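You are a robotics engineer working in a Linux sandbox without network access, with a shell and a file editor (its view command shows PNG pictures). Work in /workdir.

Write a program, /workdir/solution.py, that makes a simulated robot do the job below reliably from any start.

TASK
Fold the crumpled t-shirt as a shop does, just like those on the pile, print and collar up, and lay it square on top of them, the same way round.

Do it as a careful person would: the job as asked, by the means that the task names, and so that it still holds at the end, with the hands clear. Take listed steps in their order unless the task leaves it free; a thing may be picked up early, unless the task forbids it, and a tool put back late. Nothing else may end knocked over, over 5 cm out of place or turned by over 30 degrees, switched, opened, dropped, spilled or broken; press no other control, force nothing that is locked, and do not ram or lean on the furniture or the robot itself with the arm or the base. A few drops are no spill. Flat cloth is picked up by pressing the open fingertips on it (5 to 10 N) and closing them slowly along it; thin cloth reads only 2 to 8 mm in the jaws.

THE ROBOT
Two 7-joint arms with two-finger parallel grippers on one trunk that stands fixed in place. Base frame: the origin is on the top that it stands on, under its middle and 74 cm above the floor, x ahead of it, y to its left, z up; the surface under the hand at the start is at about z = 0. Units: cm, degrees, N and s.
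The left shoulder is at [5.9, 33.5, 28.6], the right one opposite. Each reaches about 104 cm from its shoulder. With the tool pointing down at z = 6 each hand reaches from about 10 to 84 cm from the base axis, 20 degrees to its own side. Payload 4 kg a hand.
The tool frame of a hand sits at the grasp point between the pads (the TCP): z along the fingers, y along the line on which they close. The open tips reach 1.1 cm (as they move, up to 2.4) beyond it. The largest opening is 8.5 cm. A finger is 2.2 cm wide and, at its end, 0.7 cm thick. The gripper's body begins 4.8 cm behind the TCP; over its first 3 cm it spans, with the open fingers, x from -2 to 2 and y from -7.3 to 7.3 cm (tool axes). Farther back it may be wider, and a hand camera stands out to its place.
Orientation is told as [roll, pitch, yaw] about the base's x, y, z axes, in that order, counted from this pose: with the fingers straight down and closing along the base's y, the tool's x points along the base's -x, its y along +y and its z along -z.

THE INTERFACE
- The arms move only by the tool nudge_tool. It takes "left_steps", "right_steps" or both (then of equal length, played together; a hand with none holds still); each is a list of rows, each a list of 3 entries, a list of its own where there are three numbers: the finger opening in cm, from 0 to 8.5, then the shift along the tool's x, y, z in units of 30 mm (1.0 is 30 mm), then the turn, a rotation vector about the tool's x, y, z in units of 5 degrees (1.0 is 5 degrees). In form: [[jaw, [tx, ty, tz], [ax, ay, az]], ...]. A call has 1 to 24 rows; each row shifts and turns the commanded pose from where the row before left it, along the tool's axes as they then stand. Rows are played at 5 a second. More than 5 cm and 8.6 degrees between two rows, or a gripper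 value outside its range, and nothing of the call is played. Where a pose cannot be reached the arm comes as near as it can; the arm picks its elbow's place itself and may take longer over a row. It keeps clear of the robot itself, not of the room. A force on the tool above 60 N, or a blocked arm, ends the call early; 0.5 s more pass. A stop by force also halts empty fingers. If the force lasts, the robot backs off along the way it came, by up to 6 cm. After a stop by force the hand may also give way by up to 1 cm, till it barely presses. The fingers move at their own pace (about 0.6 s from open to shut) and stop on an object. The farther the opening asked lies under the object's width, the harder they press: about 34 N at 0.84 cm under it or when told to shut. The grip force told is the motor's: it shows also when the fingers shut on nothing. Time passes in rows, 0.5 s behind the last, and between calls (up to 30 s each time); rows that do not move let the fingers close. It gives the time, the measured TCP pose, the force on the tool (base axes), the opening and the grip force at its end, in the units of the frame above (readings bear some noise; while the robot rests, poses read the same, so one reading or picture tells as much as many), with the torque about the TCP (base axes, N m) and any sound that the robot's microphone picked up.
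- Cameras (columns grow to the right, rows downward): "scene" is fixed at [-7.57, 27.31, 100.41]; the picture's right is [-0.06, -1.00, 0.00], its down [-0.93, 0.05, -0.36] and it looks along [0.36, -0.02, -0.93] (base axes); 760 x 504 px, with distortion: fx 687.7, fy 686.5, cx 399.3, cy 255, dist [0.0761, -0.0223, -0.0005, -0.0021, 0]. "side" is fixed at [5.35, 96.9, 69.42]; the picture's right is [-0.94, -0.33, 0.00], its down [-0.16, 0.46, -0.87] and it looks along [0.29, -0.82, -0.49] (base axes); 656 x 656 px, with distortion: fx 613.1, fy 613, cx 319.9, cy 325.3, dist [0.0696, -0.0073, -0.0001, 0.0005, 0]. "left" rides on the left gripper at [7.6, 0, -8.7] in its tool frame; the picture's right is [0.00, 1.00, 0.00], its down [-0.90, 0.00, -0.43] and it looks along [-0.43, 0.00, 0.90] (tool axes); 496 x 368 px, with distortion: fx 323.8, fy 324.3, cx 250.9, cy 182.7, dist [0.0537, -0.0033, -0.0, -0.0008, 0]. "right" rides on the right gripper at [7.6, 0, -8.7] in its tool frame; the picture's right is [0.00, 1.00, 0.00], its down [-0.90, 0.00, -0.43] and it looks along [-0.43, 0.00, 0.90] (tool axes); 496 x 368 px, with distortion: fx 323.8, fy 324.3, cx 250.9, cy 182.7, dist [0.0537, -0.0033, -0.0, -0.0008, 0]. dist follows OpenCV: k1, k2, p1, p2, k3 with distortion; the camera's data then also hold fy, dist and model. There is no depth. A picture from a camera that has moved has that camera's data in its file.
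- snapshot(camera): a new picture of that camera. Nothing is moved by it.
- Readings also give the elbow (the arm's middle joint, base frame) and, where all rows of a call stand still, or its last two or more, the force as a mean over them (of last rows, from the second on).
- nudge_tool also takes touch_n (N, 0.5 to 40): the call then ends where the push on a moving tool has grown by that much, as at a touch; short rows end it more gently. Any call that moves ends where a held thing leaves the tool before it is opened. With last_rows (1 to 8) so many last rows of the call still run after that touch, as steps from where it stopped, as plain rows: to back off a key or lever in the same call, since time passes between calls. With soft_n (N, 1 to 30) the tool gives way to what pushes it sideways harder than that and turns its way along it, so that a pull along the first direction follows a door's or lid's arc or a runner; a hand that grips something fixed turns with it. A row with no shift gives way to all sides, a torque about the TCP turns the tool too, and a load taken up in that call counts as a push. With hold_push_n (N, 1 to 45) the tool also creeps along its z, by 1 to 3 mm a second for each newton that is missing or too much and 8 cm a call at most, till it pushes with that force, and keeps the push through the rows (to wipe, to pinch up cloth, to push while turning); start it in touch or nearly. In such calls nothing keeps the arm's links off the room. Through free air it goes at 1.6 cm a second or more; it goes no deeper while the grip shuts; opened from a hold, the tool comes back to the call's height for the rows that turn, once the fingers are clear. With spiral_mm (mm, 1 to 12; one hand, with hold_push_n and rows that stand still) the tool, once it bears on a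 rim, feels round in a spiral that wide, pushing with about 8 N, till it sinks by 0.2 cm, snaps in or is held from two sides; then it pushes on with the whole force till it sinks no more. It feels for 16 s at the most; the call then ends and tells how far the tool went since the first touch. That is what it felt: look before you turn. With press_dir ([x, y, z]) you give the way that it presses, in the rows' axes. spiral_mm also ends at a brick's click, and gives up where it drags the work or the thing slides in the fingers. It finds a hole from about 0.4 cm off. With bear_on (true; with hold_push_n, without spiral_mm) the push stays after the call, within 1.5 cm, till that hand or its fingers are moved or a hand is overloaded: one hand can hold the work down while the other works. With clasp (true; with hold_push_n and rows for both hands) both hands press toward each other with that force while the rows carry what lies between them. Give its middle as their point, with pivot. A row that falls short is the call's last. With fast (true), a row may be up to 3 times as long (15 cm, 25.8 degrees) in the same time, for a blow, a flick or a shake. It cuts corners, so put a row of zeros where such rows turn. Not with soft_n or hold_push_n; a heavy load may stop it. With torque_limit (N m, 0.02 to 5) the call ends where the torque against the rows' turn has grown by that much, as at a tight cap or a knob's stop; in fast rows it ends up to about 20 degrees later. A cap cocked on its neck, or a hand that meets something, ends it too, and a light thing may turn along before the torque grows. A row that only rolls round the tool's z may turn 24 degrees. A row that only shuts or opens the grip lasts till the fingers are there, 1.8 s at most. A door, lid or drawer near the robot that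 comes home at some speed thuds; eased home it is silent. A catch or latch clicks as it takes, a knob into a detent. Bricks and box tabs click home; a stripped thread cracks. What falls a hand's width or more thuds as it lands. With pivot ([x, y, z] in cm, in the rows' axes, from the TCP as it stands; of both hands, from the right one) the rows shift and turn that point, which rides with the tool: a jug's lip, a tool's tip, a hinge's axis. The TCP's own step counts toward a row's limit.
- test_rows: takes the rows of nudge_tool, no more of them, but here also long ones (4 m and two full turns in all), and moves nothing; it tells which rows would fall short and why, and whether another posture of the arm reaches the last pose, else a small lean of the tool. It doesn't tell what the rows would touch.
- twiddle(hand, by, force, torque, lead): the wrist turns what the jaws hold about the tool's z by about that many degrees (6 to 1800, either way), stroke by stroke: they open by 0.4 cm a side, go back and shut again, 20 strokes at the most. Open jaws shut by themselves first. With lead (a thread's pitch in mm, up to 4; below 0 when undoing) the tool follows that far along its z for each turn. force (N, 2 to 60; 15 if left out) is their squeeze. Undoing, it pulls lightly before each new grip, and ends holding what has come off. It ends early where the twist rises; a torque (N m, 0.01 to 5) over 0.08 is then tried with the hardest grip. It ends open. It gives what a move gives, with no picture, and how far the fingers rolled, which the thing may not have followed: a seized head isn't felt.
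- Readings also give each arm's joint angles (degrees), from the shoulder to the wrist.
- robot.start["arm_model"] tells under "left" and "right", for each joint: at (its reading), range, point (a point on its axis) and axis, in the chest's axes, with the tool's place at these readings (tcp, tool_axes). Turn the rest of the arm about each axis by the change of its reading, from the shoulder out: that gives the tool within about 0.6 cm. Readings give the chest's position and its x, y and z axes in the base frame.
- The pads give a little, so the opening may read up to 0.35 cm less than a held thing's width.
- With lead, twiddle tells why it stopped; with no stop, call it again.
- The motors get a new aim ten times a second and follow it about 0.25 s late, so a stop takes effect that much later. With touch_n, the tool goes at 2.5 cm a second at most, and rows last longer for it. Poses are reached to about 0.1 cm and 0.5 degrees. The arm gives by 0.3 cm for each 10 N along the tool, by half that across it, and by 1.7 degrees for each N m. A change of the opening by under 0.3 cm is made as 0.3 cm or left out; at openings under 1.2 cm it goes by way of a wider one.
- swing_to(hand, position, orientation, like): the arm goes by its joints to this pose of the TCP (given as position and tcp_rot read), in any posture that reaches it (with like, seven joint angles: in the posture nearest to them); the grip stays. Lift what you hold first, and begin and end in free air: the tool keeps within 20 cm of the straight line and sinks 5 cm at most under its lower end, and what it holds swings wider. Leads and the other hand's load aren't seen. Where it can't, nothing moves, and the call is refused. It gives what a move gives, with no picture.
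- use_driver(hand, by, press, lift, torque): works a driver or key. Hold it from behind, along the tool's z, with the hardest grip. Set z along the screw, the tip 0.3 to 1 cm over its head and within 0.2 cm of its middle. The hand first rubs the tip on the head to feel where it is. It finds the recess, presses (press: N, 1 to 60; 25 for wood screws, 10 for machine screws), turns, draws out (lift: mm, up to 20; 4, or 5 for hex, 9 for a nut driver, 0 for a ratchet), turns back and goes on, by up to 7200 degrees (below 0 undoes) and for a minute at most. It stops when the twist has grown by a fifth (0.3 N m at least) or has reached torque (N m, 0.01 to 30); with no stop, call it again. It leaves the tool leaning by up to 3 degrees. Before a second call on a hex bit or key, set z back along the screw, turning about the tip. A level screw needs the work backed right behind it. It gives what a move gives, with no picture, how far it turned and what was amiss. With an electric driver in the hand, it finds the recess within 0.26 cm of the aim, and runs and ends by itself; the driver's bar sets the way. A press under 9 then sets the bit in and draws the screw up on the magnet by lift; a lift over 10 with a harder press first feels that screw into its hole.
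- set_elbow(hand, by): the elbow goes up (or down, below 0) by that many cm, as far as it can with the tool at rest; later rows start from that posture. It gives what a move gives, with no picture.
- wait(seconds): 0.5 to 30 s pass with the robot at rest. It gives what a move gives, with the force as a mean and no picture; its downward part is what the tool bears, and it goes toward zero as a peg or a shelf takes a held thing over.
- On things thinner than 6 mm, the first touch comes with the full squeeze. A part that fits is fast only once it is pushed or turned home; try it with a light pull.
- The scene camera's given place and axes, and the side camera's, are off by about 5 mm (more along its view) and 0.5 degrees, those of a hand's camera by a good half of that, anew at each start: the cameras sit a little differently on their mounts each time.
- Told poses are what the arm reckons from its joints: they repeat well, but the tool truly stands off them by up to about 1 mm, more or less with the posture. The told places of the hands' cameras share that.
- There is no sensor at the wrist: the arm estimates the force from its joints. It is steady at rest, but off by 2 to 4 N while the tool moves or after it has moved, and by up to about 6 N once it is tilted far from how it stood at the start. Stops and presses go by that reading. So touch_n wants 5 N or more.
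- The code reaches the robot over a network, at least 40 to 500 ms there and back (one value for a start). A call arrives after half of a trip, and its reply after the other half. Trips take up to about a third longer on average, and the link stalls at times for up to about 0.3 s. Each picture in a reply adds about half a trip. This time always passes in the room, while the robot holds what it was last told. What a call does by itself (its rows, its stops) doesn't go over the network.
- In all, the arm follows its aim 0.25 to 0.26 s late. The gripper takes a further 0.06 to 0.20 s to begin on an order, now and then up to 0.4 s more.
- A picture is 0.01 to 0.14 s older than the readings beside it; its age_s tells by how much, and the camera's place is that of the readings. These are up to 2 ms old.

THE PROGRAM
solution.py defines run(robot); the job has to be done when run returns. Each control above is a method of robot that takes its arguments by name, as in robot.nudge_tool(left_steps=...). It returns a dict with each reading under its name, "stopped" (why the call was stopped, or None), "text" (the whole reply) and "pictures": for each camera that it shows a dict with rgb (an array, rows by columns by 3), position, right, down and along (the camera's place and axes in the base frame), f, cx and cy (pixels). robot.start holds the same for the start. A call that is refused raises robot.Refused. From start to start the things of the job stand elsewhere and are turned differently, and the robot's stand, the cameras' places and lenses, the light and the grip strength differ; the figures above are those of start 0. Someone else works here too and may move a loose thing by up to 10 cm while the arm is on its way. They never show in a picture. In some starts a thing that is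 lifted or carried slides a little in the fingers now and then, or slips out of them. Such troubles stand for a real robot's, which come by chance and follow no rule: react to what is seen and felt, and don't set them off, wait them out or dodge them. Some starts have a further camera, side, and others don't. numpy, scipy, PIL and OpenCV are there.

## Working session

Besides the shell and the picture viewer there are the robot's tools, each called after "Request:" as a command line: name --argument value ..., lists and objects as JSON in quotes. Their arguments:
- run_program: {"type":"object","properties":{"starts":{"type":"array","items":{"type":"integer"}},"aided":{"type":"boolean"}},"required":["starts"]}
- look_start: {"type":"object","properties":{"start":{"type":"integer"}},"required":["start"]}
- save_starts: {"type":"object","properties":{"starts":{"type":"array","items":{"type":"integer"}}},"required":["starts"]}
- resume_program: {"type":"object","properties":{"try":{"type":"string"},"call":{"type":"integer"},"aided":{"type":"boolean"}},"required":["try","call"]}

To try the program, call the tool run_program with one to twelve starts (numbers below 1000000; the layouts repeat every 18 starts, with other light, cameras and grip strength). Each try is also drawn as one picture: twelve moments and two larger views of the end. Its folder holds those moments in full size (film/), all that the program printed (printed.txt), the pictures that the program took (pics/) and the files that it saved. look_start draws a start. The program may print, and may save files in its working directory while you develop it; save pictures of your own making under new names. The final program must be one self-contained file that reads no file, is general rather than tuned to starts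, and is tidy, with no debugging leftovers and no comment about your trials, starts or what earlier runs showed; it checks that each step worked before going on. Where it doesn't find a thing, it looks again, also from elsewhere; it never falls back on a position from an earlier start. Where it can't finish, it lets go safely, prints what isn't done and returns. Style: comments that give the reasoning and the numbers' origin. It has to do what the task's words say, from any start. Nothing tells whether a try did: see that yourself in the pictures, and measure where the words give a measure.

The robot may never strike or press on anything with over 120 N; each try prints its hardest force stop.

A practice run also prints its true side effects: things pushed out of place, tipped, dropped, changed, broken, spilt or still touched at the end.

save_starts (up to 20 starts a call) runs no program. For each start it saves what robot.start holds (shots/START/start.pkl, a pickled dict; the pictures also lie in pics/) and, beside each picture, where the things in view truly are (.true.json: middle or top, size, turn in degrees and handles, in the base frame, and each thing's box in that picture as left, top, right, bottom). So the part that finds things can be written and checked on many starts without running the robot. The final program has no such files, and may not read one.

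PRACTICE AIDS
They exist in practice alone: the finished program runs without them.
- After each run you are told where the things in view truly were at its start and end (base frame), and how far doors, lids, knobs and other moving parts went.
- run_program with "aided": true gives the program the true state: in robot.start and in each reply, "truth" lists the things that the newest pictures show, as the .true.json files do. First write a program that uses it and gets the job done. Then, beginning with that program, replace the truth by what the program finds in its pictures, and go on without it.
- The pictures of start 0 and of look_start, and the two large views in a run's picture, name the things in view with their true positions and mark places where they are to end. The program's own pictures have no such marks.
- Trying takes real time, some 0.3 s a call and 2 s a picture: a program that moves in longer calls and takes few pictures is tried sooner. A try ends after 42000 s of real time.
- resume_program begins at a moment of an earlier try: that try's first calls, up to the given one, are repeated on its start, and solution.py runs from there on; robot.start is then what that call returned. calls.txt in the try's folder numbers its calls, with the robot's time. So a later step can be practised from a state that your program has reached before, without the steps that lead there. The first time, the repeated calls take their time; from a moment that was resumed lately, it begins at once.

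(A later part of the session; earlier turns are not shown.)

```bash
cd /workdir && cat dev/h_job.py; cat dev/x4.py dev/harness.py
```

```text
# ---------------------------------------------------------------- choosing the next step

# How far out the side folds are pinched. They bulge to the pile's half width of 9.45 cm at the shoulders, where the
# folded sleeves push, and to a little less at the hem, which so stays hidden under the upper half.
FOLD_AT = 7.8
HALF_AT = -23.2  # where the cross fold is pinched: the pile's length below the collar, and the fold's own bend
SHOULDER_Y, HEM_Y = -3.4, -38.4


def note(*what):  #DBG
    pass  #DBG


def tip_lay(shirt, place):
    """By the one tip near this place; whatever then trails is a corner of the shirt."""
    tip, into = shirt.tip_near(place)
    return Lay([tip + 2.8 * into], [bearing(into)], bearing(-into), 0,
               np.array([(-3, 2), (3, 2), (11, -22), (9, -43), (-9, -43), (-11, -22)]), flips=(False,), play=45, spare=6)


def corner_lay(shirt, places, span, depth):
    """By the two tips near these places, whichever corners they are."""
    tips, intos = zip(*(shirt.tip_near(p) for p in places))
    points = [tip + 2.8 * into for tip, into in zip(tips, intos)]
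    shape = np.array([(-span / 2, 1), (span / 2, 1), (17, -8), (15, -depth), (-15, -depth), (-17, -8)])
    return Lay(points, [bearing(into) for into in intos], facing(points, shirt.centre), span, shape,
               splay=60, spare=max(depth - 34, 4))


class EdgeLay(Lay):
    """A lay by two points along one edge. `holds` tell for each where it is on the pattern, so that it is known
    how the shirt will lie, where it is on the table, and the bearing along which to close (None: across the edge)."""

    def __init__(self, fit, holds, span, flip=False, outline=PATTERN, **options):
        grips, points, closings = zip(*holds)
        out, self.grips = facing(points, fit.world(MIDDLE)), np.multiply(grips, (-1 if flip else 1, 1))
        self.middle, self.normal = self.grips.mean(0), facing(self.grips, MIDDLE)
        super().__init__(points, [out if c is None else c for c in closings], out, span,
                         (outline - self.middle) @ turn2(self.normal - 90), flips=(flip,), spare=8,
                         lean=0 if flip else 22, **options)

    def frame(self, end, toward):
        collar = toward + 90 - self.normal
        return Frame(end - turn2(collar - 90) @ self.middle, collar)


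def flat_hold(fit, x, y):
    return (x, y), fit.world((x, y)), None


def corner_hold(fit, corner, grip):
    tip, into = fit.shirt.tip_near(fit.world(corner), 5.5)
    return grip, tip + 2.8 * into, bearing(into)


def hem_hold(fit, side):
    return corner_hold(fit, (side * HALF_WIDTH, -LENGTH), (side * 14, -39))


def side_lay(fit, side, flip):
    """By the hem's corner and the sleeve on one side. A flip folds the held edge over, which does least harm here."""
    if fit.shown((side * 8, -0.3), (side * 13.5, -2.8), (side * 18, -5.8)) > 0.8:
        upper = flat_hold(fit, side * 17, -7.5)
    else:
        upper = corner_hold(fit, (side * 24, -10), (side * 21.5, -11))
    return EdgeLay(fit, [upper, hem_hold(fit, side)], 38, flip)


ARMS_DOWN = np.clip(PATTERN, (-20, -99), (20, 99))  # the sleeves droop when the shirt hangs by an end


def hem_lay(fit, flip):
    """By both corners of the hem, which lets the neck fall open."""
    return EdgeLay(fit, [hem_hold(fit, s) for s in SIDES], 32, flip, ARMS_DOWN)


def shoulder_lay(fit):
    """By both shoulders, which lets the hem fall open."""
    xs = [s * np.clip(fit.side_at(s, -6) - 2.5, 6.5, 12) for s in SIDES]
    holds = [flat_hold(fit, x, fit.end_at(1, x) - 2.6) for x in xs]
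    return EdgeLay(fit, holds, xs[1] - xs[0] + 0.4, outline=ARMS_DOWN, known=True, play=15)


def fold_line(fit, xs):
    """Where a side fold is pinched: just inside the shoulder seam and the hem."""
    return np.array([(xs[0], fit.end_at(1, xs[0]) - 2.8), (xs[1], fit.end_at(-1, xs[1]) + 2.8)])


def usual_fold_line(side):
    return np.array([(side * FOLD_AT, SHOULDER_Y), (side * FOLD_AT, HEM_Y)])


def folding_lay(fit, xs):
    """By a fold line: its flap hangs behind the body and ends up under it, and the other side falls open."""
    grips = fold_line(fit, xs)
    return EdgeLay(fit, [flat_hold(fit, *g) for g in grips], np.linalg.norm(grips[0] - grips[1]) + 0.4, known=True, play=15)


def cross_line(middle=0.):
    return np.array([(middle + s * 6.4, HALF_AT) for s in SIDES])


def plan_opening(arms, lay):
    """Placed so that the first fold is in reach."""
    def merit(ends, toward):
        frame = lay.frame(ends, toward)
        return sum(0.5 * arms.room.ease.pair(*map(frame.world, usual_fold_line(s))) for s in SIDES)

    return lay.plan(arms, merit)


def plan_folding(arms, lay):
    """Placed so that the other two folds are possible."""
    room = arms.room
    later = [(usual_fold_line(-np.sign(lay.middle[0])), SIDE_TUCK), (cross_line(), HEM_TUCK)]

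    def merit(ends, toward):
        return sum(room.ease.pair(*map(lay.frame(ends, toward).world, grips)) for grips, _ in later)

    def check(end, toward):
        tucks = [Tuck(lay.frame(end, toward), *fold) for fold in later]
        if not all(tuck.plan(room) for tuck in tucks):
            return np.inf
        return sum(tuck.carry.strain / 3 + 2 * max(0.8 - tuck.carry.slack, 0) for tuck in tucks)

    return lay.plan(arms, merit, check)


def plan_bunch(arms, lay):
    """Placed so that two hands can reach both ends of what trails."""
    return lay.plan(arms, lambda ends, toward: 2 * arms.room.ease.pair(ends, ends - 38 * heading(toward)))


class Job:
    """Looks at the shirt, takes the step that its state calls for, and looks again.
    Each step returns the points at which the shirt is to be looked for next."""
    ROUNDS = 45  # a run without mishap takes about 10
    MISHAPS = 8
    ATTEMPTS = 3  # at laying it on the pile
    CLIMBS = (Climb, OneHandClimb)
    LAY_WORTH = 8  # how much awkwardness of a plan weighs as much as one more lay

    def __init__(self, arms):
        self.arms, self.room = arms, arms.room
        self.last, self.used = (None, None), collections.Counter()
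        self.refolds, self.attempts, self.at_pile = 0, 0, False
        self.undone = 'the shirt is not yet spread out, folded or on the pile'

    def look(self, points):
        arms = self.arms
        try:
            return see_shirt(arms, points)
        except Trouble:
            return see_shirt(arms, take_off(arms) if self.at_pile else
                             patch(survey(arms, [arms.picture('scene')], self.room.pile), 24))

    def run(self):
        arms, room, pictures, mishaps = self.arms, self.room, self.arms.robot.start['pictures'], 0
        cams = [arms.mark(name, pictures[name]) for name in ('scene', 'side', 'left', 'right') if name in pictures]
        expected = patch(survey(arms, cams), 20)
        room.waiting = {h: drawn_in(room, h, arms.joints(h)) for h in HANDS}
        room.ease = Ease(room)
        for _ in range(self.ROUNDS):
            try:
                expected = self.step(self.look(expected))
            except Trouble as trouble:
                note('TROUBLE', trouble)  #DBG
                mishaps, self.last = mishaps + 1, (None, None)
                if mishaps > self.MISHAPS:
                    raise
                put_down = free_hands(arms)
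                expected = expected if put_down is None else put_down
            if expected is None:
                return
        raise Trouble('it would not lie well enough')

    def step(self, shirt):
        fit, self.at_pile = Fit(shirt), False
        if shirt.print and shirt.area < 620 and fit.end_at(-1, 0) > -29:
            packet = Packet(shirt)
            note('PACKET', packet.size.round(1), 'jut %.1f fill %.2f' % (packet.jutting, packet.filled), packet.disc.round(1), packet.fault(), [round(packet.side_at(1, y) + packet.side_at(-1, y), 1) for y in range(8, -10, -4)], self.room.pile.local(packet.origin).round(1), round(wrap(packet.collar - self.room.pile.collar)))  #DBG
            self.used.clear()
            if not packet.fault() or self.refolds >= self.ATTEMPTS:
                return self.deliver(packet)
            self.refolds += 1
        elif shirt.print:
            expected = self.fold(fit)
            if expected is not None:
                return expected
        self.undone = 'the shirt is not yet spread out, folded or on the pile'
        return self.spread(Fit(shirt) if shirt.print else fit)

    def best_of(self, options):
        """Performs the best of the lays (further lays that it leaves to do, kind, lay, planner), if any can be
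        planned. A kind that was used lately without getting on counts for less."""
        best = None
        for to_go, kind, lay, planner in sorted(options, key=lambda o: o[0] + self.used[o[1]]):
            handicap = self.LAY_WORTH * (to_go + self.used[kind])
            if handicap + 2 > (best[0] if best else 4.5 * self.LAY_WORTH):
                break
            if planner(self.arms, lay) and (best is None or handicap + lay.cost < best[0]):
                best = handicap + lay.cost, kind, lay
            note('  option', kind, to_go, getattr(lay, 'cost', None))  #DBG
        if best is None:
            return None
        _, kind, lay = best
        note('LAY', kind, 'cost %.1f' % lay.cost, lay.end, round(lay.toward), 'flip', lay.flip, lay.carry.hands, 'strain %.1f slack %.1f' % (lay.carry.strain, lay.carry.slack))  #DBG
        self.used[kind] += 1
        held = lay.perform(self.arms)
        note('held', held)  #DBG
        self.last = (kind, [t.tips[-1, :2] for t in lay.carry.tracks]) if held else (None, None)
        return lay.expected

    def spread(self, fit):
        """One step toward a shirt that lies open and face up."""
        shirt, (kind, ends) = fit.shirt, self.last
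        hull = cv2.convexHull(shirt.outline.astype(np.float32))[:, 0]
        options = self.edge_lays(fit) if shirt.print or (shirt.area > 700 and fit.agreement > 0.3) else []
        if kind == 'tip':
            far = hull[np.linalg.norm(hull - ends[0], axis=1).argmax()]
            options.append((2, 'pair', corner_lay(shirt, [ends[0], far], 42, 31), lambda arms, lay: lay.plan(arms)))
        elif kind in ('pair', 'apex'):
            # What hung lowest between two corners is a third one.
            apex = hull[abs((hull - ends[0]) @ turn2(90) @ unit(ends[1] - ends[0])).argmax()]
            options += [(3, 'apex', corner_lay(shirt, [apex, end], 36, 43), lambda arms, lay: lay.plan(arms)) for end in ends]
        if shirt.area > 700:
            apart = np.linalg.norm(hull[:, None] - hull, axis=-1)
            widest = hull[list(np.unravel_index(apart.argmax(), apart.shape))]
            options.append((3.2, 'pair', corner_lay(shirt, widest, 42, 31), lambda arms, lay: lay.plan(arms)))
        expected = self.best_of(options)
        for place in sorted(hull, key=lambda p: -np.linalg.norm(p - shirt.centre))[::3]:
            if expected is None:
                self.used.clear()
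                expected = self.best_of([(0, 'tip', tip_lay(shirt, place), plan_bunch)])
        if expected is None:
            raise Trouble('no corner of the shirt is within reach')
        return expected

    def edge_lays(self, fit):
        """Hanging pulls out the folds that run along the held edge, so it is best held opposite to them."""
        up = fit.face_up()
        sides = [s for s in SIDES if fit.shown((s * HALF_WIDTH, -20), (s * HALF_WIDTH, 3 - LENGTH), within=1.8) > 0.7]
        neck = fit.shown((-9, -0.7), (-5.2, 1), (0, 0), (5.2, 1), (9, -0.7), within=1.8) > 0.85
        hem = fit.shown((-11, -LENGTH), (11, -LENGTH), within=2.2) > 0.8
        note('OPEN agreement %.2f' % fit.agreement, 'up', up, 'sides', sides, 'neck', neck, 'hem', hem)  #DBG
        options = [((0.5 if neck and hem else 1) + 0.3 * (not up), 'side', side_lay(fit, s, not up)) for s in sides]
        if hem:
            options.append((2 if not up else 0.8 if neck else 0.2, 'hem', hem_lay(fit, not up)))
        if neck and up:
            options.append((1.2 if hem else 0.8, 'shoulders', shoulder_lay(fit)))
        return [option + (plan_opening,) for option in options]

    def fold(self, fit):
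        """One folding step for a shirt whose print shows; None if it does not lie well enough for any."""
        narrow = [s for s in SIDES if all(4 < fit.side_at(s, y) < 12 for y in range(-6, -37, -3))]
        folds = fit.square_up(narrow) if narrow else {}
        skew = abs(wrap(fit.collar - fit.shirt.print[1]))

        def whole(side):
            return (-2.8 < fit.end_at(1, 0) < 2.5 and -1.6 < fit.end_at(1, 6 * side) < 2.5
                    and all(abs(fit.end_at(-1, x) + LENGTH) < 3.5 for x in (0, 6 * side)))

        folded = [s for s in narrow if skew < 8 and 6 < folds[s].min() and folds[s].max() < 10.6 and whole(s)]
        flat = [s for s in SIDES if min(fit.side_at(s, y) for y in range(-5, -37, -3)) > 12.5 and whole(s)]
        note('FOLD?', 'folded', folded, 'flat', flat, 'skew %.1f' % skew, [np.round([fit.side_at(s, y) for y in range(-5, -39, -3)], 1).tolist() for s in SIDES], np.round([[fit.end_at(e, x) for x in (-8.5, -6, 0, 6, 8.5)] for e in (1, -1)], 1).tolist())  #DBG
        if len(folded) == 2:
            grips = cross_line((folds[1][5:7] - folds[-1][5:7]).mean() / 2)
            self.undone = 'the shirt is folded lengthwise only, and not on the pile'
            if self.tuck(Tuck(fit, grips, HEM_TUCK), 4):
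                return patch(fit.world((0, -14)), 16, 2)
        elif folded and flat:
            # The second fold makes up half of what the first is off.
            off = np.array([folds[folded[0]][:3].mean(), folds[folded[0]][-3:].mean()]) - FOLD_AT
            grips = fold_line(fit, flat[0] * (FOLD_AT - np.clip(off / 2, -0.6, 0.6)))
            if self.tuck(Tuck(fit, grips, SIDE_TUCK), 3.5):
                return patch(fit.world(MIDDLE), 24)
        lines = [(s * FOLD_AT, s * FOLD_AT) for s in flat] or [s * (folds[s][[0, -1]] - 2) for s in folded]
        return self.best_of([(0, 'fold', folding_lay(fit, xs), plan_folding) for xs in lines])

    def tuck(self, tuck, opening):
        if not (tuck.plan(self.room, tries=6) and self.arms.find_ways(tuck.carry.approach) is not None):
            return False
        note('TUCK', tuck.carry.hands, 'strain %.1f slack %.1f' % (tuck.carry.strain, tuck.carry.slack))  #DBG
        self.last = (None, None)
        carry_out(self.arms, tuck.carry, tuck.out, opening)
        return True

    def deliver(self, packet):
        """One step toward the top of the pile; None when the shirt lies there as it should."""
        arms, room, length = self.arms, self.room, packet.size[1]
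        self.undone = 'the shirt is folded, but not on the pile'
        if in_berth(room.pile, packet):
            note_pile(room, self.pile_picture(0))
        for kind in self.CLIMBS:
            climb = kind(packet, length)
            if in_berth(room.pile, packet) and climb.plan(room, tries=8) and arms.find_ways(climb.carry.approach) is not None:
                note('CLIMB', climb.carry.hands, 'strain %.1f slack %.1f' % (climb.carry.strain, climb.carry.slack), [t.leans[[0, -1]].round().tolist() for t in climb.carry.tracks])  #DBG
                return self.stack(climb, packet)
            for berth in berths(room, length)[:14]:
                if kind(berth, length).plan(room):
                    return patch(slide(arms, sliding_course(room, packet, berth)), 16, 2)
        raise Trouble('no hand can reach over the pile')

    def pile_picture(self, above):
        pile = self.room.pile
        return look_at(self.arms, patch(pile.centre, 16, pile.top + above), heights=(38, 44))

    def stack(self, climb, packet):
        arms, carry, pile = self.arms, climb.carry, self.room.pile
        if not pinch(arms, carry, climb.opening):
            let_go(arms, carry.hands)
            return patch(packet.origin, 16, 2)
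        self.at_pile = True
        arms.must_play(carry.paths(1), stride=3)
        if holding(arms, carry.hands) != carry.hands:
            return free_hands(arms)
        climb.release(arms)
        self.attempts += 1
        fault = fault_on_pile(pile, self.pile_picture(2))
        note('FAULT', fault)  #DBG
        if fault and self.attempts >= self.ATTEMPTS:
            print('Not done: the shirt is on the pile, but %s.' % fault)
        elif fault:
            return take_off(arms)
        return None


def run(robot):
    job = Job(Arms(robot, Room()))
    try:
        job.run()
    except (Trouble, robot.Refused) as trouble:
        print('Not done: %s (%s).' % (job.undone, trouble))
        free_hands(job.arms)


def note(*a): print(*a)
_n = [0]
_look = Job.look
_PILES = {0: (20, -14), 1: (36, -45), 2: (16, -53), 3: (29, -36), 4: (18, -52), 5: (28, -26), 6: (28, -33), 7: (28, -14), 8: (41, -28), 9: (27, -42), 10: (36, -43), 11: (52, -43), 12: (26, -39), 13: (38, -44), 14: (1, 52), 15: (16, -60), 16: (38, -35), 17: (26, -15)}
_COLLARS = {}
def _once(owner, name, value):
    old = getattr(owner, name) if owner else globals()[name]
    def put(f): setattr(owner, name, f) if owner else globals().__setitem__(name, f)
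    def forced(*a):
        real = old(*a); _once.calls += 1
        if _once.calls >= (2 if owner else 1): put(old)
        print('FORCED instead of', real); return value
    _once.calls = 0; put(forced)
def _logged(self, points):
    shirt = _look(self, points)
    if _n[0] == 0:
        layout = min(_PILES, key=lambda k: np.linalg.norm(self.room.pile.centre - _PILES[k])); print('LAYOUT', layout)
        flag = FLAGS.get(layout)
        if flag == 'one': Job.CLIMBS = (OneHandClimb,)
        if flag == 'refold': _once(Packet, 'fault', 'forced')
        if flag == 'redo': _once(None, 'fault_on_pile', 'forced')
    t = [t for t in self.arms.robot.truth or [] if 'neck' in t]
    print('SEE', _n[0], 'area %.0f blue %.0f' % (shirt.area, shirt.blue.sum() / 16), t and [t[0][k] for k in ('lies_open', 'own_corners', 'neck', 'top_z')]); _n[0] += 1
    return shirt
Job.look = _logged
Job.ROUNDS = 19
FLAGS = {17: 'one', 12: 'refold', 5: 'redo'}
_job = run
def run(robot):
    _job(robot)
    print('SEE end', robot.truth)


# ======== development harness (not part of the final program)
import time as _time, pickle as _pickle, traceback as _tb, sys as _sys, builtins as _bi
_log = open('log.txt', 'w'); _t0 = _time.time(); _count = [0]
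def print(*a):
    _log.write(' '.join(map(str, a)) + '\n'); _log.flush()
class _Spy:
    def __init__(s, r): s._r = r; s.start = r.start; s.Refused = r.Refused; s.truth = r.start.get('truth')
    def __getattr__(s, name):
        def call(**kw):
            _count[0] += 1
            try: l = getattr(s._r, name)(**kw)
            except s.Refused as e:
                _count[0] -= 1; print('   REFUSED', name, str(e)[:300]); raise
            if l.get('truth'): s.truth = l['truth']
            opts = {k: (len(v) if k.endswith('steps') else np.round(v).tolist() if k == 'like' else v) for k, v in kw.items() if k not in ('position', 'orientation')}
            print(f"   #{_count[0]} {name} {opts} t={l.get('t')} real={_time.time()-_t0:.0f} {l.get('stopped') or ''}")
            if 't' in l:
                for x in l['text'].splitlines():
                    if not x.startswith(('t:', 'left_', 'right_', 'chest')) and 'allow a turn' not in x: print('      !!', x)
                for h in HANDS:
                    if h + '_steps' in kw or kw.get('hand') == h:
                        print('       ', h, l[h + '_position'], l[h + '_tcp_rot'], 'F', l[h + '_force'], 'gap', l[h + '_finger_gap'], l[h + '_finger_force'], 'q', np.round(l[h + '_joint angles']).astype(int).tolist())
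                for t in l.get('truth') or []:
                    if 'neck' in t and name == 'nudge_tool': print('        truth', t['own_corners'], t['neck'], t['lies_open'], t['top_z'])
            return l
        return call
_picture = Arms.picture
def _saving_picture(self, name):
    cam = _picture(self, name)
    _pickle.dump(dict(cam, rgb=cam['rgb'].clip(0, 255).astype(np.uint8), hidden=np.packbits(cam['hidden']), truth=self.robot.truth, name=name), open('cam%03d.pkl' % _count[0], 'wb'))
    return cam
Arms.picture = _saving_picture
_run = run
def run(robot):
    try: _run(_Spy(robot))
    except Exception:
        print(_tb.format_exc()); _bi.print(_tb.format_exc()[-400:])
```

```bash
cd /workdir && cat ed.py && cat dry.py && cat t_s.py && cat dv.py && cat dig.sh
```

```text
def sub(f,*pairs):
    f='/workdir/dev/'+f+'.py'; s=open(f).read()
    for a,b in zip(pairs[::2],pairs[1::2]):
        assert s.count(a)==1,(f,a,s.count(a))
        s=s.replace(a,b)
    open(f,'w').write(s)
"""dry run of solution.py on a kinematic stand-in with an ideal shirt: dry.py starts..."""
import sys,os,pickle,time,numpy as np,cv2
sys.path.insert(0,'/workdir')
from fake import Fake
import dv
def dry(i,face_up=True,mirror=1):
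    G={}; exec(open('/workdir/solution.py').read(),G)
    src,t=dv.room_of(i); P=G['PATTERN']; T2=G['turn2']; H=G['heading']; Fr=G['Frame']
    S=dict(poly=np.array(t['centre'][:2])+np.array([H(a)*(11+2*np.cos(np.radians(4*a))) for a in range(0,360,10)]),up=False,frame=None,whole=False,draw=[])
    def survey(arms,*a):
        arms.room.__dict__.update({k:v for k,v in src.__dict__.items() if k not in('chart','pile','waiting','ease')})
        arms.room.pile=G['Pile'](src.pile.centre-2.25*H(src.pile.collar),src.pile.collar,6.2); return np.array(t['centre'][:2])
    G['survey']=survey; G['Room'].add=lambda s,c:None; G['Room'].fit=lambda s:None; G['note_pile']=lambda r,c:True
    def init(s,room,cams,near,z):
        s.chart=ch=G['Chart'](near,62,4); s.mask=ch.fill(S['poly']); s.known=s.mask|True; s.rgb=np.zeros((ch.n,ch.n,3),np.float32)
        s.blue=G['shrink'](s.mask,30)&S['up']; s.area=s.mask.sum()/16; s.points=ch.cells()[s.mask]; s.cut_off=[]; s.centre=s.points.mean(0)
        s.outline=ch.world(max(cv2.findContours(s.mask.astype(np.uint8),cv2.RETR_EXTERNAL,cv2.CHAIN_APPROX_NONE)[0],key=len)[:,0])
        s.print=(S['frame'].world(G['DISC']),S['frame'].collar,4.7) if S['up'] and S['whole'] else None
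    G['Sighting'].__init__=init
    def show(title,carry):
        d=dv.Draw(src,title); d.poly(S['poly'],(0,160,0)); d.carry(carry); S['draw'].append(d); return d
    perform=G['Lay'].perform
    def lay(s,arms,*a,**k):
        d=show(f'{i} {type(s).__name__} {s.cost:.1f}',s.carry)
        r=perform(s,arms,*a,**k); A=T2(s.toward-90)
        if not s.two: S['poly']=s.end+np.array([(0,2),(8,-10),(9,-25),(0,-43),(-8,-25),(-6,-10)])@A.T
        elif s.splay:
            a,b=np.array([24.2,-10]),np.array([-15.8,-41.2]); part=np.array([a,(13.5,-2.8),(5.2,1),(0,0),(-5.2,1),(-13.5,-2.8),(-24.2,-10),(-19,-18),(-15.8,-16.6),b])
            ends=[t.tips[-1,:2] for t in s.carry.tracks]; u=G['unit'](ends[0]-ends[1]); e=G['unit'](a-b); n=np.array([-e[1],e[0]])
            S['poly']=s.end+((part-(a+b)/2)@e)[:,None]*u-((part-(a+b)/2)@n)[:,None]*H(s.toward); S['up']=face_up
        else:
            S['frame']=s.frame(s.end,s.toward); S['local']=L=P.copy(); S['up']^=bool(s.flip); S['whole']=True
            sd=np.sign(s.middle[0])
            if s.known and abs(s.middle[0])>5: L[:,0]=sd*np.minimum(sd*L[:,0],8.2)
            S['poly']=S['frame'].world(L)
        d.poly(S['poly'],(0,0,0)); return r
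    G['Lay'].perform=lay
    co=G['carry_out']
    def carry_out(arms,carry,*a,**k):
        show(f'{i} carry {carry.strain:.1f}',carry)
        r=co(arms,carry,*a,**k); L=S['local']; L[:,0]=np.clip(L[:,0],-9,9)
        if a[1]==4: L[:,1]=np.maximum(L[:,1],-22); S['frame']=Fr(S['frame'].world((0,-4)),S['frame'].collar)
        S['poly']=S['frame'].world(L); return r
    G['carry_out']=carry_out
    sl=G['slide']
    def slide(arms,poses):
        d=dv.Draw(src,f'{i} slide'); d.poly(S['poly'],(0,160,0)); d.line(poses[:,:2],(255,0,0)); S['draw'].append(d)
        p=sl(arms,poses); k=poses[np.linalg.norm(poses[:,:2]-p,axis=1).argmin()]; S['frame']=Fr(k[:2]+10.5*H(k[2]),k[2]); S['poly']=S['frame'].world(S['local']); d.poly(S['poly'],(0,0,0)); return p
    G['slide']=slide; G['fault_on_pile']=lambda *a:None
    st=G['Job'].stack
    def stack(s,c,p): show(f'{i} climb {c.carry.strain:.1f}',c.carry); return st(s,c,p)
    G['Job'].stack=stack; G['Fit'].face_up=lambda s:S['up']
    r=Fake(i,G); r.st['stopped']=None; t0=time.time(); G['run'](r)
    print('==',i,'%.0f s'%(time.time()-t0)); os.system("grep -v '^   [ #]\\|^SEE\\|^FOLD\\|^held\\|^span\\|^OPEN\\|^PACK\\|^FAULT\\|^  opt\\|^VARI\\|^  File\\|^Traceb' log.txt | cut -c1-170")
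    ims=[cv2.resize(d.im,(300,300),interpolation=cv2.INTER_AREA) for d in S['draw']]; pickle.dump(ims,open('draw.pkl','wb'))
    return G,S
if __name__=='__main__':
    os.chdir('/workdir')
    if sys.argv[1]=='view':
        rows=[pickle.load(open(f'/tmp/fk{i}/draw.pkl','rb'))[:9] for i in sys.argv[2:]]; n=max(map(len,rows))
        dv.tile([im for r in rows for im in r+[r[0]*0]*(n-len(r))],n,'view/a.png'); sys.exit()
    for i in map(int,sys.argv[1:]):
        os.chdir('/workdir'); os.makedirs(f'/tmp/fk{i}',exist_ok=True); dv.room_of(i); os.chdir(f'/tmp/fk{i}'); dry(i,face_up=not os.environ.get('DOWN')); sys.stdout.flush()
from dv import *
import sys
def note(*a): print(*a)
ims=[]
for s in map(int,sys.argv[1:]):
    room,t=room_of(s); room.waiting={h:drawn_in(room,h) for h in HANDS}; room.ease=Ease(room); p=room.pile; t0=time.time()
    B=berths(room,23); k=next((i for i,f in enumerate(B[:14]) if Climb(f,23).plan(room)),None); t1=time.time()
    st=Frame(np.array((25.,24) if s==0 else t['centre'][:2]),257 if s==0 else room.angle+90*(s%4)); g=B[k or 0]
    P=sliding_course(room,st,g); bl,ed=room.elbow_room(g.world(FOOTPRINT))
    n,o=room.sides[room.back]
    print(s,k,'berth',p.local(g.origin).round(1),round(wrap(g.collar-p.collar)),'blocked %.1f edge %.1f'%(bl.min(),ed.min()),'corridor %.1f'%(o+1-(p.box(0)@n).max()),'facing %.0f'%wrap(p.collar-bearing(n)),'%.0f %.1f s'%(t1-t0,time.time()-t1))
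    d=Draw(room,str(s))
    for q in P[::2]: d.poly(Frame(q[:2],q[2]).world([(-9.5,-11),(9.5,-11),(9.5,10.5),(-9.5,10.5)]),(200,0,0))
    d.poly(g.world([(-9.5,-11),(9.5,-11),(9.5,10.5),(-9.5,10.5)]),(0,0,200)); ims.append(d.im[::1,::1])
tile([cv2.resize(i,(340,340),interpolation=cv2.INTER_AREA) for i in ims],6,'view/a.png')
import glob,pickle
for _f in sorted(glob.glob('/workdir/dev/[a-h]_*.py')): exec(open(_f).read())
def loadcam(f):
    c=pickle.load(open(f,'rb')); h,w=c['rgb'].shape[:2]
    c['hidden']=np.unpackbits(c['hidden'])[:h*w].reshape(h,w)>0; c['rgb']=c['rgb'].astype(np.float32); return c
def startcams(i):
    d=pickle.load(open(f'/workdir/shots/{i}/start.pkl','rb')); J={h:d[h+'_joint angles'] for h in HANDS}
    return {c:dict(p,rgb=balanced(p['rgb']),hidden=hidden_by_robot(p,c,J)) for c,p in d['pictures'].items()}
def tile(ims,cols,f):
    h=max(i.shape[0] for i in ims); w=max(i.shape[1] for i in ims)
    ims=[np.pad(np.clip(i,0,255).astype(np.uint8),((0,h-i.shape[0]),(0,w-i.shape[1]),(0,0))) for i in ims]
    ims+= [ims[0]*0]*(-len(ims)%cols)
    cv2.imwrite(f,np.vstack([np.hstack(ims[i:i+cols]) for i in range(0,len(ims),cols)])[:,:,::-1])
import json,time
def truth_of(s):
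    T={}
    for f in sorted(glob.glob(f'/workdir/shots/{s}/pics/*.true.json')):
        for t in json.load(open(f))['things']: T[tuple(t['centre'])]=t
    return list(T.values())
def room_of(s):
    import os
    f=f'/tmp/room{s}.pkl'
    room=Room()
    if os.path.exists(f): room.__dict__.update(pickle.load(open(f,'rb')))
    else:
        for c in list(startcams(s).values())+[loadcam(f) for f in sorted(glob.glob(f'/workdir/runs/007_start{s}/cam*.pkl'))]: room.add(c); room.fit()
        pickle.dump({k:v for k,v in room.__dict__.items() if k not in('chart','waiting')},open(f,'wb'))
    T=truth_of(s); P=[t for t in T if 'folded' in t['name']]
    t=max(P,key=lambda t:t['centre'][2]) if P else dict(centre=[.9,52.1],yaw=74)
    room.pile=Pile(np.array(t['centre'][:2])-2.25*heading(t['yaw']+90),t['yaw']+90,6.2)
    return room,[t for t in T if 'neck' in t][0]
class Draw:
    def __init__(s,room,title=''):
        s.im=np.full((450,450,3),255,np.uint8); s.poly(room.corners,(150,150,150)); s.poly(room.pile.box(0),(0,150,150))
        s.line([room.pile.centre,room.pile.centre+11*heading(room.pile.collar)],(0,150,150))
        for p in((6,33),(6,-33),(0,0)): cv2.circle(s.im,tuple(s.px(p)),12,(0,0,0),1)
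        n,o=room.sides[room.back]; t=np.array([-n[1],n[0]]); s.line([n*(o+2)-t*90,n*(o+2)+t*90],(150,80,0))
        cv2.putText(s.im,title,(3,14),0,.45,(0,0,0),1)
    def px(s,p): p=np.asarray(p,float); return np.stack([225-p[...,1]*2.5,270-p[...,0]*2.5],-1).astype(np.int32)
    def poly(s,p,c): cv2.polylines(s.im,[s.px(np.asarray(p)[:,:2])],True,c,1)
    def line(s,p,c): cv2.polylines(s.im,[s.px(np.asarray(p)[:,:2])],False,c,1)
    def carry(s,c):
        for t in c.tracks:
            col=(255,0,0) if t.hand=='left' else (0,0,255); s.line(t.tips,col); cv2.circle(s.im,tuple(s.px(t.tips[0,:2])),3,col,-1)
#!/bin/bash
r=$1; shift
for s in "$@"; do echo == $s $(grep -o 'real=[0-9]*' runs/${r}_start$s/log.txt | tail -1); grep -v '^   \|^SEE end\|^held True\|^  File\|^Traceb\|^$' runs/${r}_start$s/log.txt | sed 's/np.float64//g; s/\[[01]\.[0-9]*, \[\[.*//; s/\(FOLD?.*skew [0-9.]*\).*/\1/; s/strain/st/; s/slack/sl/; s/.left./L/; s/.right./R/' | cut -c1-150 | awk '/^SEE/{printf "\n"} {printf "%s | ", $0} END{print ""}'; done
```

```bash
cd /workdir; ls; df -h . | tail -1
```

```text
big.py
build.sh
dev
dev_016
dev_024
dev_old
dig.sh
dry.py
dv.py
ed.py
endview.py
fake.py
geo.py
mkres.py
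mont.py
pics
pinches.py
raw.py
runs
seq.py
sheet.py
shots
show.py
solution.py
start0
t_all.py
t_c1.py
t_c2.py
t_f1.py
t_g.py
t_hem.py
t_j1.py
t_k.py
t_l1.py
t_l2.py
t_lay.py
t_lo.py
t_mask.py
t_p1.py
t_p2.py
t_p3.py
t_pile0.py
t_pr.py
t_pr2.py
t_pr3.py
t_q.py
t_room.py
t_s.py
t_sl2.py
t_slide.py
t_sw.py
t_t1.py
t_tow.py
t_w1.py
t_w2.py
t_wall.py
t_y.py
tables.pkl
view
/dev/vda        252G  3.1G   79G   4% /
```

```bash
cd /workdir && for s in 18 19 23 35; do echo == $s; grep -A22 '^SLIDE' runs/024_start$s/log.txt | grep -B2 -A9 "hold_push" | head -22 | cut -c1-200; done
```

```text
== 18
        right [29.13, 37.3, 2.91] [0.1, 9.9, -120.2] F [1.3, -0.7, 1.8] gap 8.51 0.0 q [73, 69, 2, 41, 1, 61, -13]
        truth [[25.5, 32.4, 0.1], [37.8, 33.6, 0.1], [35.9, 38.8, 0.1], [32.9, 39.1, 0.1]] [29.8, 47.4, 0.2] 0.29 4.5
   #87 nudge_tool {'right_steps': 5, 'hold_push_n': 6} t=295.4 real=3297 
        right [29.2, 37.44, 2.46] [0.2, 9.9, -120.2] F [0.5, -0.9, 4.9] gap 8.51 0.8 q [73, 69, 2, 40, 1, 61, -13]
        truth [[25.5, 32.4, 0.1], [37.8, 33.6, 0.1], [35.8, 38.9, 0.1], [32.9, 39.1, 0.1]] [29.8, 47.4, 0.2] 0.29 4.5
   #88 nudge_tool {'right_steps': 24, 'hold_push_n': 6} t=301.0 real=3480 
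        right [46.22, -3.57, 2.16] [0.1, 9.7, 152.9] F [-0.3, 1.8, 4.0] gap 8.56 0.9 q [57, 46, 24, 101, -15, 33, -55]
        truth [[40.6, 0.9, 0.1], [44.3, -11.5, 0.1], [49.4, -8.6, 0.1], [48.5, -5.9, 0.1]] [56.7, -1.7, 1.0] 0.28 4.5
   #89 nudge_tool {'right_steps': 10, 'hold_push_n': 6} t=303.8 real=3562 
        right [45.96, -18.64, 2.22] [-0.2, 9.9, 137.1] F [0.8, 1.2, 2.6] gap 8.56 0.0 q [44, 41, 25, 116, -18, 23, -51]
        truth [[41.6, -12.8, 0.1], [42.2, -25.8, 0.1], [47.8, -24.4, 0.1], [47.6, -21.5, 0.1]] [56.6, -19.5, 1.0] 0.28 4.5
   #90 nudge_tool {'right_steps': 3} t=305.2 real=3593 
        right [45.85, -18.67, 14.16] [-0.2, 9.9, 137.2] F [-0.6, -0.2, -0.9] gap 8.48 0.1 q [51, 27, 35, 111, -10, 42, -56]
        truth [[41.6, -12.9, 0.1], [42.0, -25.9, 0.1], [47.7, -24.6, 0.1], [47.5, -21.6, 0.1]] [56.4, -19.6, 0.2] 0.28 4.4
   #91 swing_to {'hand': 'right', 'like': [28.0, -2.0, 0.0, 99.0, 9.0, 68.0, -30.0]} t=308.1 real=3596 
        right [41.61, -18.83, 37.46] [-0.1, 17.5, 180.0] F [-0.4, -0.2, -0.7] gap 8.48 0.1 q [32, -2, 4, 99, 9, 68, -30]
   #92 snapshot {'camera': 'right'} t=None real=3597 
== 19
        right [28.5, -14.1, 2.77] [-0.1, -10.4, -150.8] F [0.2, 1.2, 1.9] gap 8.53 0.3 q [37, 36, -1, 125, -2, 30, -7]
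        truth [[32.2, -18.7, 0.1], [30.1, -12.6, 0.1], [26.1, -16.3, 1.6], [28.2, -18.4, 1.5]] [17.7, -17.5, 0.2] 0.27 4.0
   #99 nudge_tool {'right_steps': 5, 'hold_push_n': 6} t=299.4 real=3534 
        right [28.5, -14.08, 2.56] [-0.1, -10.3, -150.8] F [1.1, 0.8, 5.6] gap 8.53 1.0 q [37, 36, -1, 125, -2, 29, -7]
        truth [[32.2, -18.7, 0.1], [30.1, -12.6, 0.1], [26.2, -16.3, 1.6], [28.2, -18.4, 1.4]] [17.7, -17.5, 0.2] 0.27 3.9
   #100 nudge_tool {'right_steps': 24, 'hold_push_n': 6} t=304.8 real=3729 
        right [58.52, -26.44, 2.13] [0.1, -10.3, 65.2] F [-1.6, 5.2, 8.7] gap 8.68 2.8 q [18, 49, 27, 96, -46, 44, -80]
        truth [[52.7, -24.4, 0.1], [57.9, -27.9, 0.1], [58.9, -22.9, 1.5], [56.1, -22.6, 0.9]] [64.9, -16.9, 0.2] 0.26 3.6
   #101 nudge_tool {'right_steps': 8, 'hold_push_n': 6} t=307.1 real=3787 
        right [61.23, -38.27, 2.16] [0.0, -10.2, 28.9] F [-0.3, 4.3, 6.8] gap 8.64 2.7 q [12, 52, 36, 94, -53, 44, -101]
        truth [[57.7, -33.1, 0.1], [59.8, -39.0, 0.1], [63.6, -35.6, 1.5], [61.6, -33.7, 0.9]] [72.0, -34.3, 0.2] 0.27 3.5
   #102 nudge_tool {'right_steps': 3} t=308.4 real=3806 stopped in row 3 (right hand): the held thing left the tool; the commanded pose is now the measured one
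      !! stopped in row 3 (right hand): the held thing left the tool; the commanded pose is now the measured one
        right [61.11, -38.35, 12.76] [-0.4, -10.0, 28.9] F [-1.9, 0.4, 0.7] gap 8.5 0.0 q [16, 43, 43, 90, -43, 56, -110]
        truth [[57.7, -33.0, 0.2], [59.8, -39.1, 0.1], [63.7, -35.7, 1.7], [61.6, -33.6, 1.4]] [72.1, -34.8, 0.2] 0.27 3.8
   #103 swing_to {'hand': 'right', 'like': [8.0, 25.0, 0.0, 65.0, 16.0, 84.0, -69.0]} t=312.6 real=3813 
        right [59.27, -34.02, 37.4] [0.0, 17.5, 120.0] F [1.0, -0.1, 0.8] gap 8.53 0.2 q [9, 25, 2, 65, 15, 84, -68]
== 23
        right [37.06, 36.63, 2.88] [-0.1, -20.1, 104.4] F [0.1, -0.4, -0.3] gap 8.52 0.2 q [60, 68, 0, 44, -17, 54, -128]
        truth [[35.1, 32.7, 0.1], [38.9, 34.0, 0.1], [31.7, 37.7, 0.1], [38.3, 40.4, 0.4]] [34.4, 47.8, 0.2] 0.28 4.4
   #97 nudge_tool {'right_steps': 5, 'hold_push_n': 6} t=301.8 real=3138 
        right [37.02, 36.81, 2.57] [-0.1, -20.1, 104.4] F [-0.1, -1.2, 4.7] gap 8.52 0.1 q [60, 69, 0, 44, -17, 54, -128]
        truth [[35.1, 32.7, 0.1], [38.9, 34.0, 0.1], [31.7, 37.9, 0.1], [38.2, 40.5, 0.4]] [34.5, 47.9, 0.2] 0.28 4.4
   #98 nudge_tool {'right_steps': 24, 'hold_push_n': 6} t=307.1 real=3353 
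        right [50.32, -0.64, 1.34] [-0.5, -19.9, 100.0] F [-0.3, 6.3, 16.7] gap 8.8 0.2 q [18, 51, -12, 93, -19, 32, -89]
        truth [[49.9, -4.7, 0.1], [51.6, -3.6, 0.2], [47.4, 1.9, 0.1], [50.4, 2.3, 1.7]] [49.3, 10.1, 1.3] 0.22 4.8
   #99 nudge_tool {'right_steps': 24, 'hold_push_n': 6} t=312.6 real=3575 
        right [50.06, -37.88, 1.17] [0.2, -19.6, 72.2] F [2.4, 6.4, 18.1] gap 8.8 0.0 q [-27, 46, -10, 109, -25, 30, -66]
        truth [[48.0, -41.4, 0.1], [49.6, -41.2, 0.1], [48.8, -34.4, 0.1], [51.4, -35.3, 1.8]] [54.2, -28.2, 1.1] 0.21 4.9
   #100 nudge_tool {'right_steps': 8, 'hold_push_n': 6} t=314.8 real=3651 
        right [48.7, -42.77, 1.75] [0.3, -19.7, 27.9] F [3.5, 2.9, 12.0] gap 8.8 0.1 q [-34, 41, -14, 122, -49, 9, -80]
        truth [[45.5, -43.6, 0.1], [46.6, -45.4, 0.1], [49.4, -38.1, 0.1], [51.6, -41.5, 1.3]] [57.7, -37.0, 0.5] 0.23 4.7
   #101 nudge_tool {'right_steps': 3} t=316.2 real=3682 
        right [48.56, -42.99, 13.16] [0.3, -19.7, 27.6] F [2.7, 2.0, -1.7] gap 8.52 0.0 q [-19, 24, 7, 118, -37, 32, -96]
        truth [[44.9, -43.4, 0.1], [46.3, -45.5, 0.1], [49.0, -38.5, 0.1], [51.6, -41.7, 1.7]] [57.6, -37.1, 0.4] 0.24 5.0
== 35
        right [33.3, 18.4, 2.86] [0.1, 0.1, 92.1] F [1.4, -1.2, 2.1] gap 8.52 0.1 q [63, 54, 2, 76, -2, 51, -148]
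        truth [[38.6, 20.2, 0.1], [34.3, 21.3, 0.1], [31.1, 15.5, 1.1], [32.2, 17.5, 0.2]] [28.8, 8.8, 0.2] 0.28 4.1
   #120 nudge_tool {'right_steps': 5, 'hold_push_n': 6} t=374.4 real=4060 
        right [33.36, 18.42, 2.42] [-0.1, 0.1, 92.0] F [0.6, -2.6, 3.9] gap 8.52 0.5 q [63, 54, 2, 76, -2, 50, -148]
        truth [[38.6, 20.2, 0.1], [34.3, 21.3, 0.1], [31.1, 15.5, 1.1], [32.2, 17.5, 0.2]] [28.8, 8.8, 0.2] 0.28 4.1
   #121 nudge_tool {'right_steps': 24, 'hold_push_n': 6} t=379.8 real=4178 
        right [49.03, -3.19, 2.19] [-0.6, 0.2, -123.0] F [2.7, 2.6, 6.1] gap 8.55 0.3 q [15, 54, -33, 89, 35, 48, -5]
        truth [[43.2, -0.8, 0.1], [44.4, -3.9, 0.1], [51.5, -3.7, 0.9], [48.9, -4.5, 0.1]] [58.4, -1.8, 0.2] 0.26 4.5
   #122 nudge_tool {'right_steps': 3} t=381.1 real=4200 
        right [48.87, -3.33, 13.91] [-0.3, -0.1, -122.9] F [0.8, 0.4, 0.5] gap 8.52 0.1 q [13, 44, -38, 84, 28, 62, 0]
        truth [[43.3, -0.4, 0.1], [44.5, -3.8, 0.1], [51.5, -3.7, 0.9], [48.9, -4.4, 0.1]] [58.3, -1.9, 0.2] 0.27 4.8
   #123 swing_to {'hand': 'right', 'like': [36.0, 10.0, 0.0, 86.0, 2.0, 67.0, -7.0]} t=384.1 real=4202 
        right [44.95, -5.53, 37.42] [-0.1, 17.6, -150.0] F [-0.4, 0.5, -1.4] gap 8.52 0.1 q [35, 10, -2, 86, 2, 67, -7]
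   #124 snapshot {'camera': 'right'} t=None real=4203 
SEE 9 area 364 blue 32 [0.27, [[43.3, -0.4, 0.1], [44.5, -3.8, 0.1], [51.5, -3.7, 0.9], [48.9, -4.4, 0.1]], [58.3, -1.9, 0.2], 4.8]
--
        left [47.04, -2.79, 2.77] [-0.2, -0.1, 3.3] F [0.2, 0.7, 1.6] gap 8.52 0.3 q [42, 50, 2, 85, -2, 45, 137]
        truth [[43.3, -0.4, 0.1], [44.6, -3.8, 0.1], [51.5, -3.8, 0.8], [48.9, -4.4, 0.1]] [58.4, -2.0, 0.2] 0.27 4.5
   #128 nudge_tool {'left_steps': 5, 'hold_push_n': 6} t=398.5 real=4250 
        left [47.0, -2.78, 2.27] [-0.2, -0.1, 3.3] F [0.3, 0.6, 5.1] gap 8.52 0.6 q [42, 50, 2, 85, -2, 44, 137]
        truth [[43.3, -0.4, 0.1], [44.6, -3.8, 0.1], [51.5, -3.8, 0.8], [48.9, -4.4, 0.1]] [58.4, -2.0, 0.2] 0.27 4.2
   #129 nudge_tool {'left_steps': 4, 'hold_push_n': 6} t=400.0 real=4279 
```

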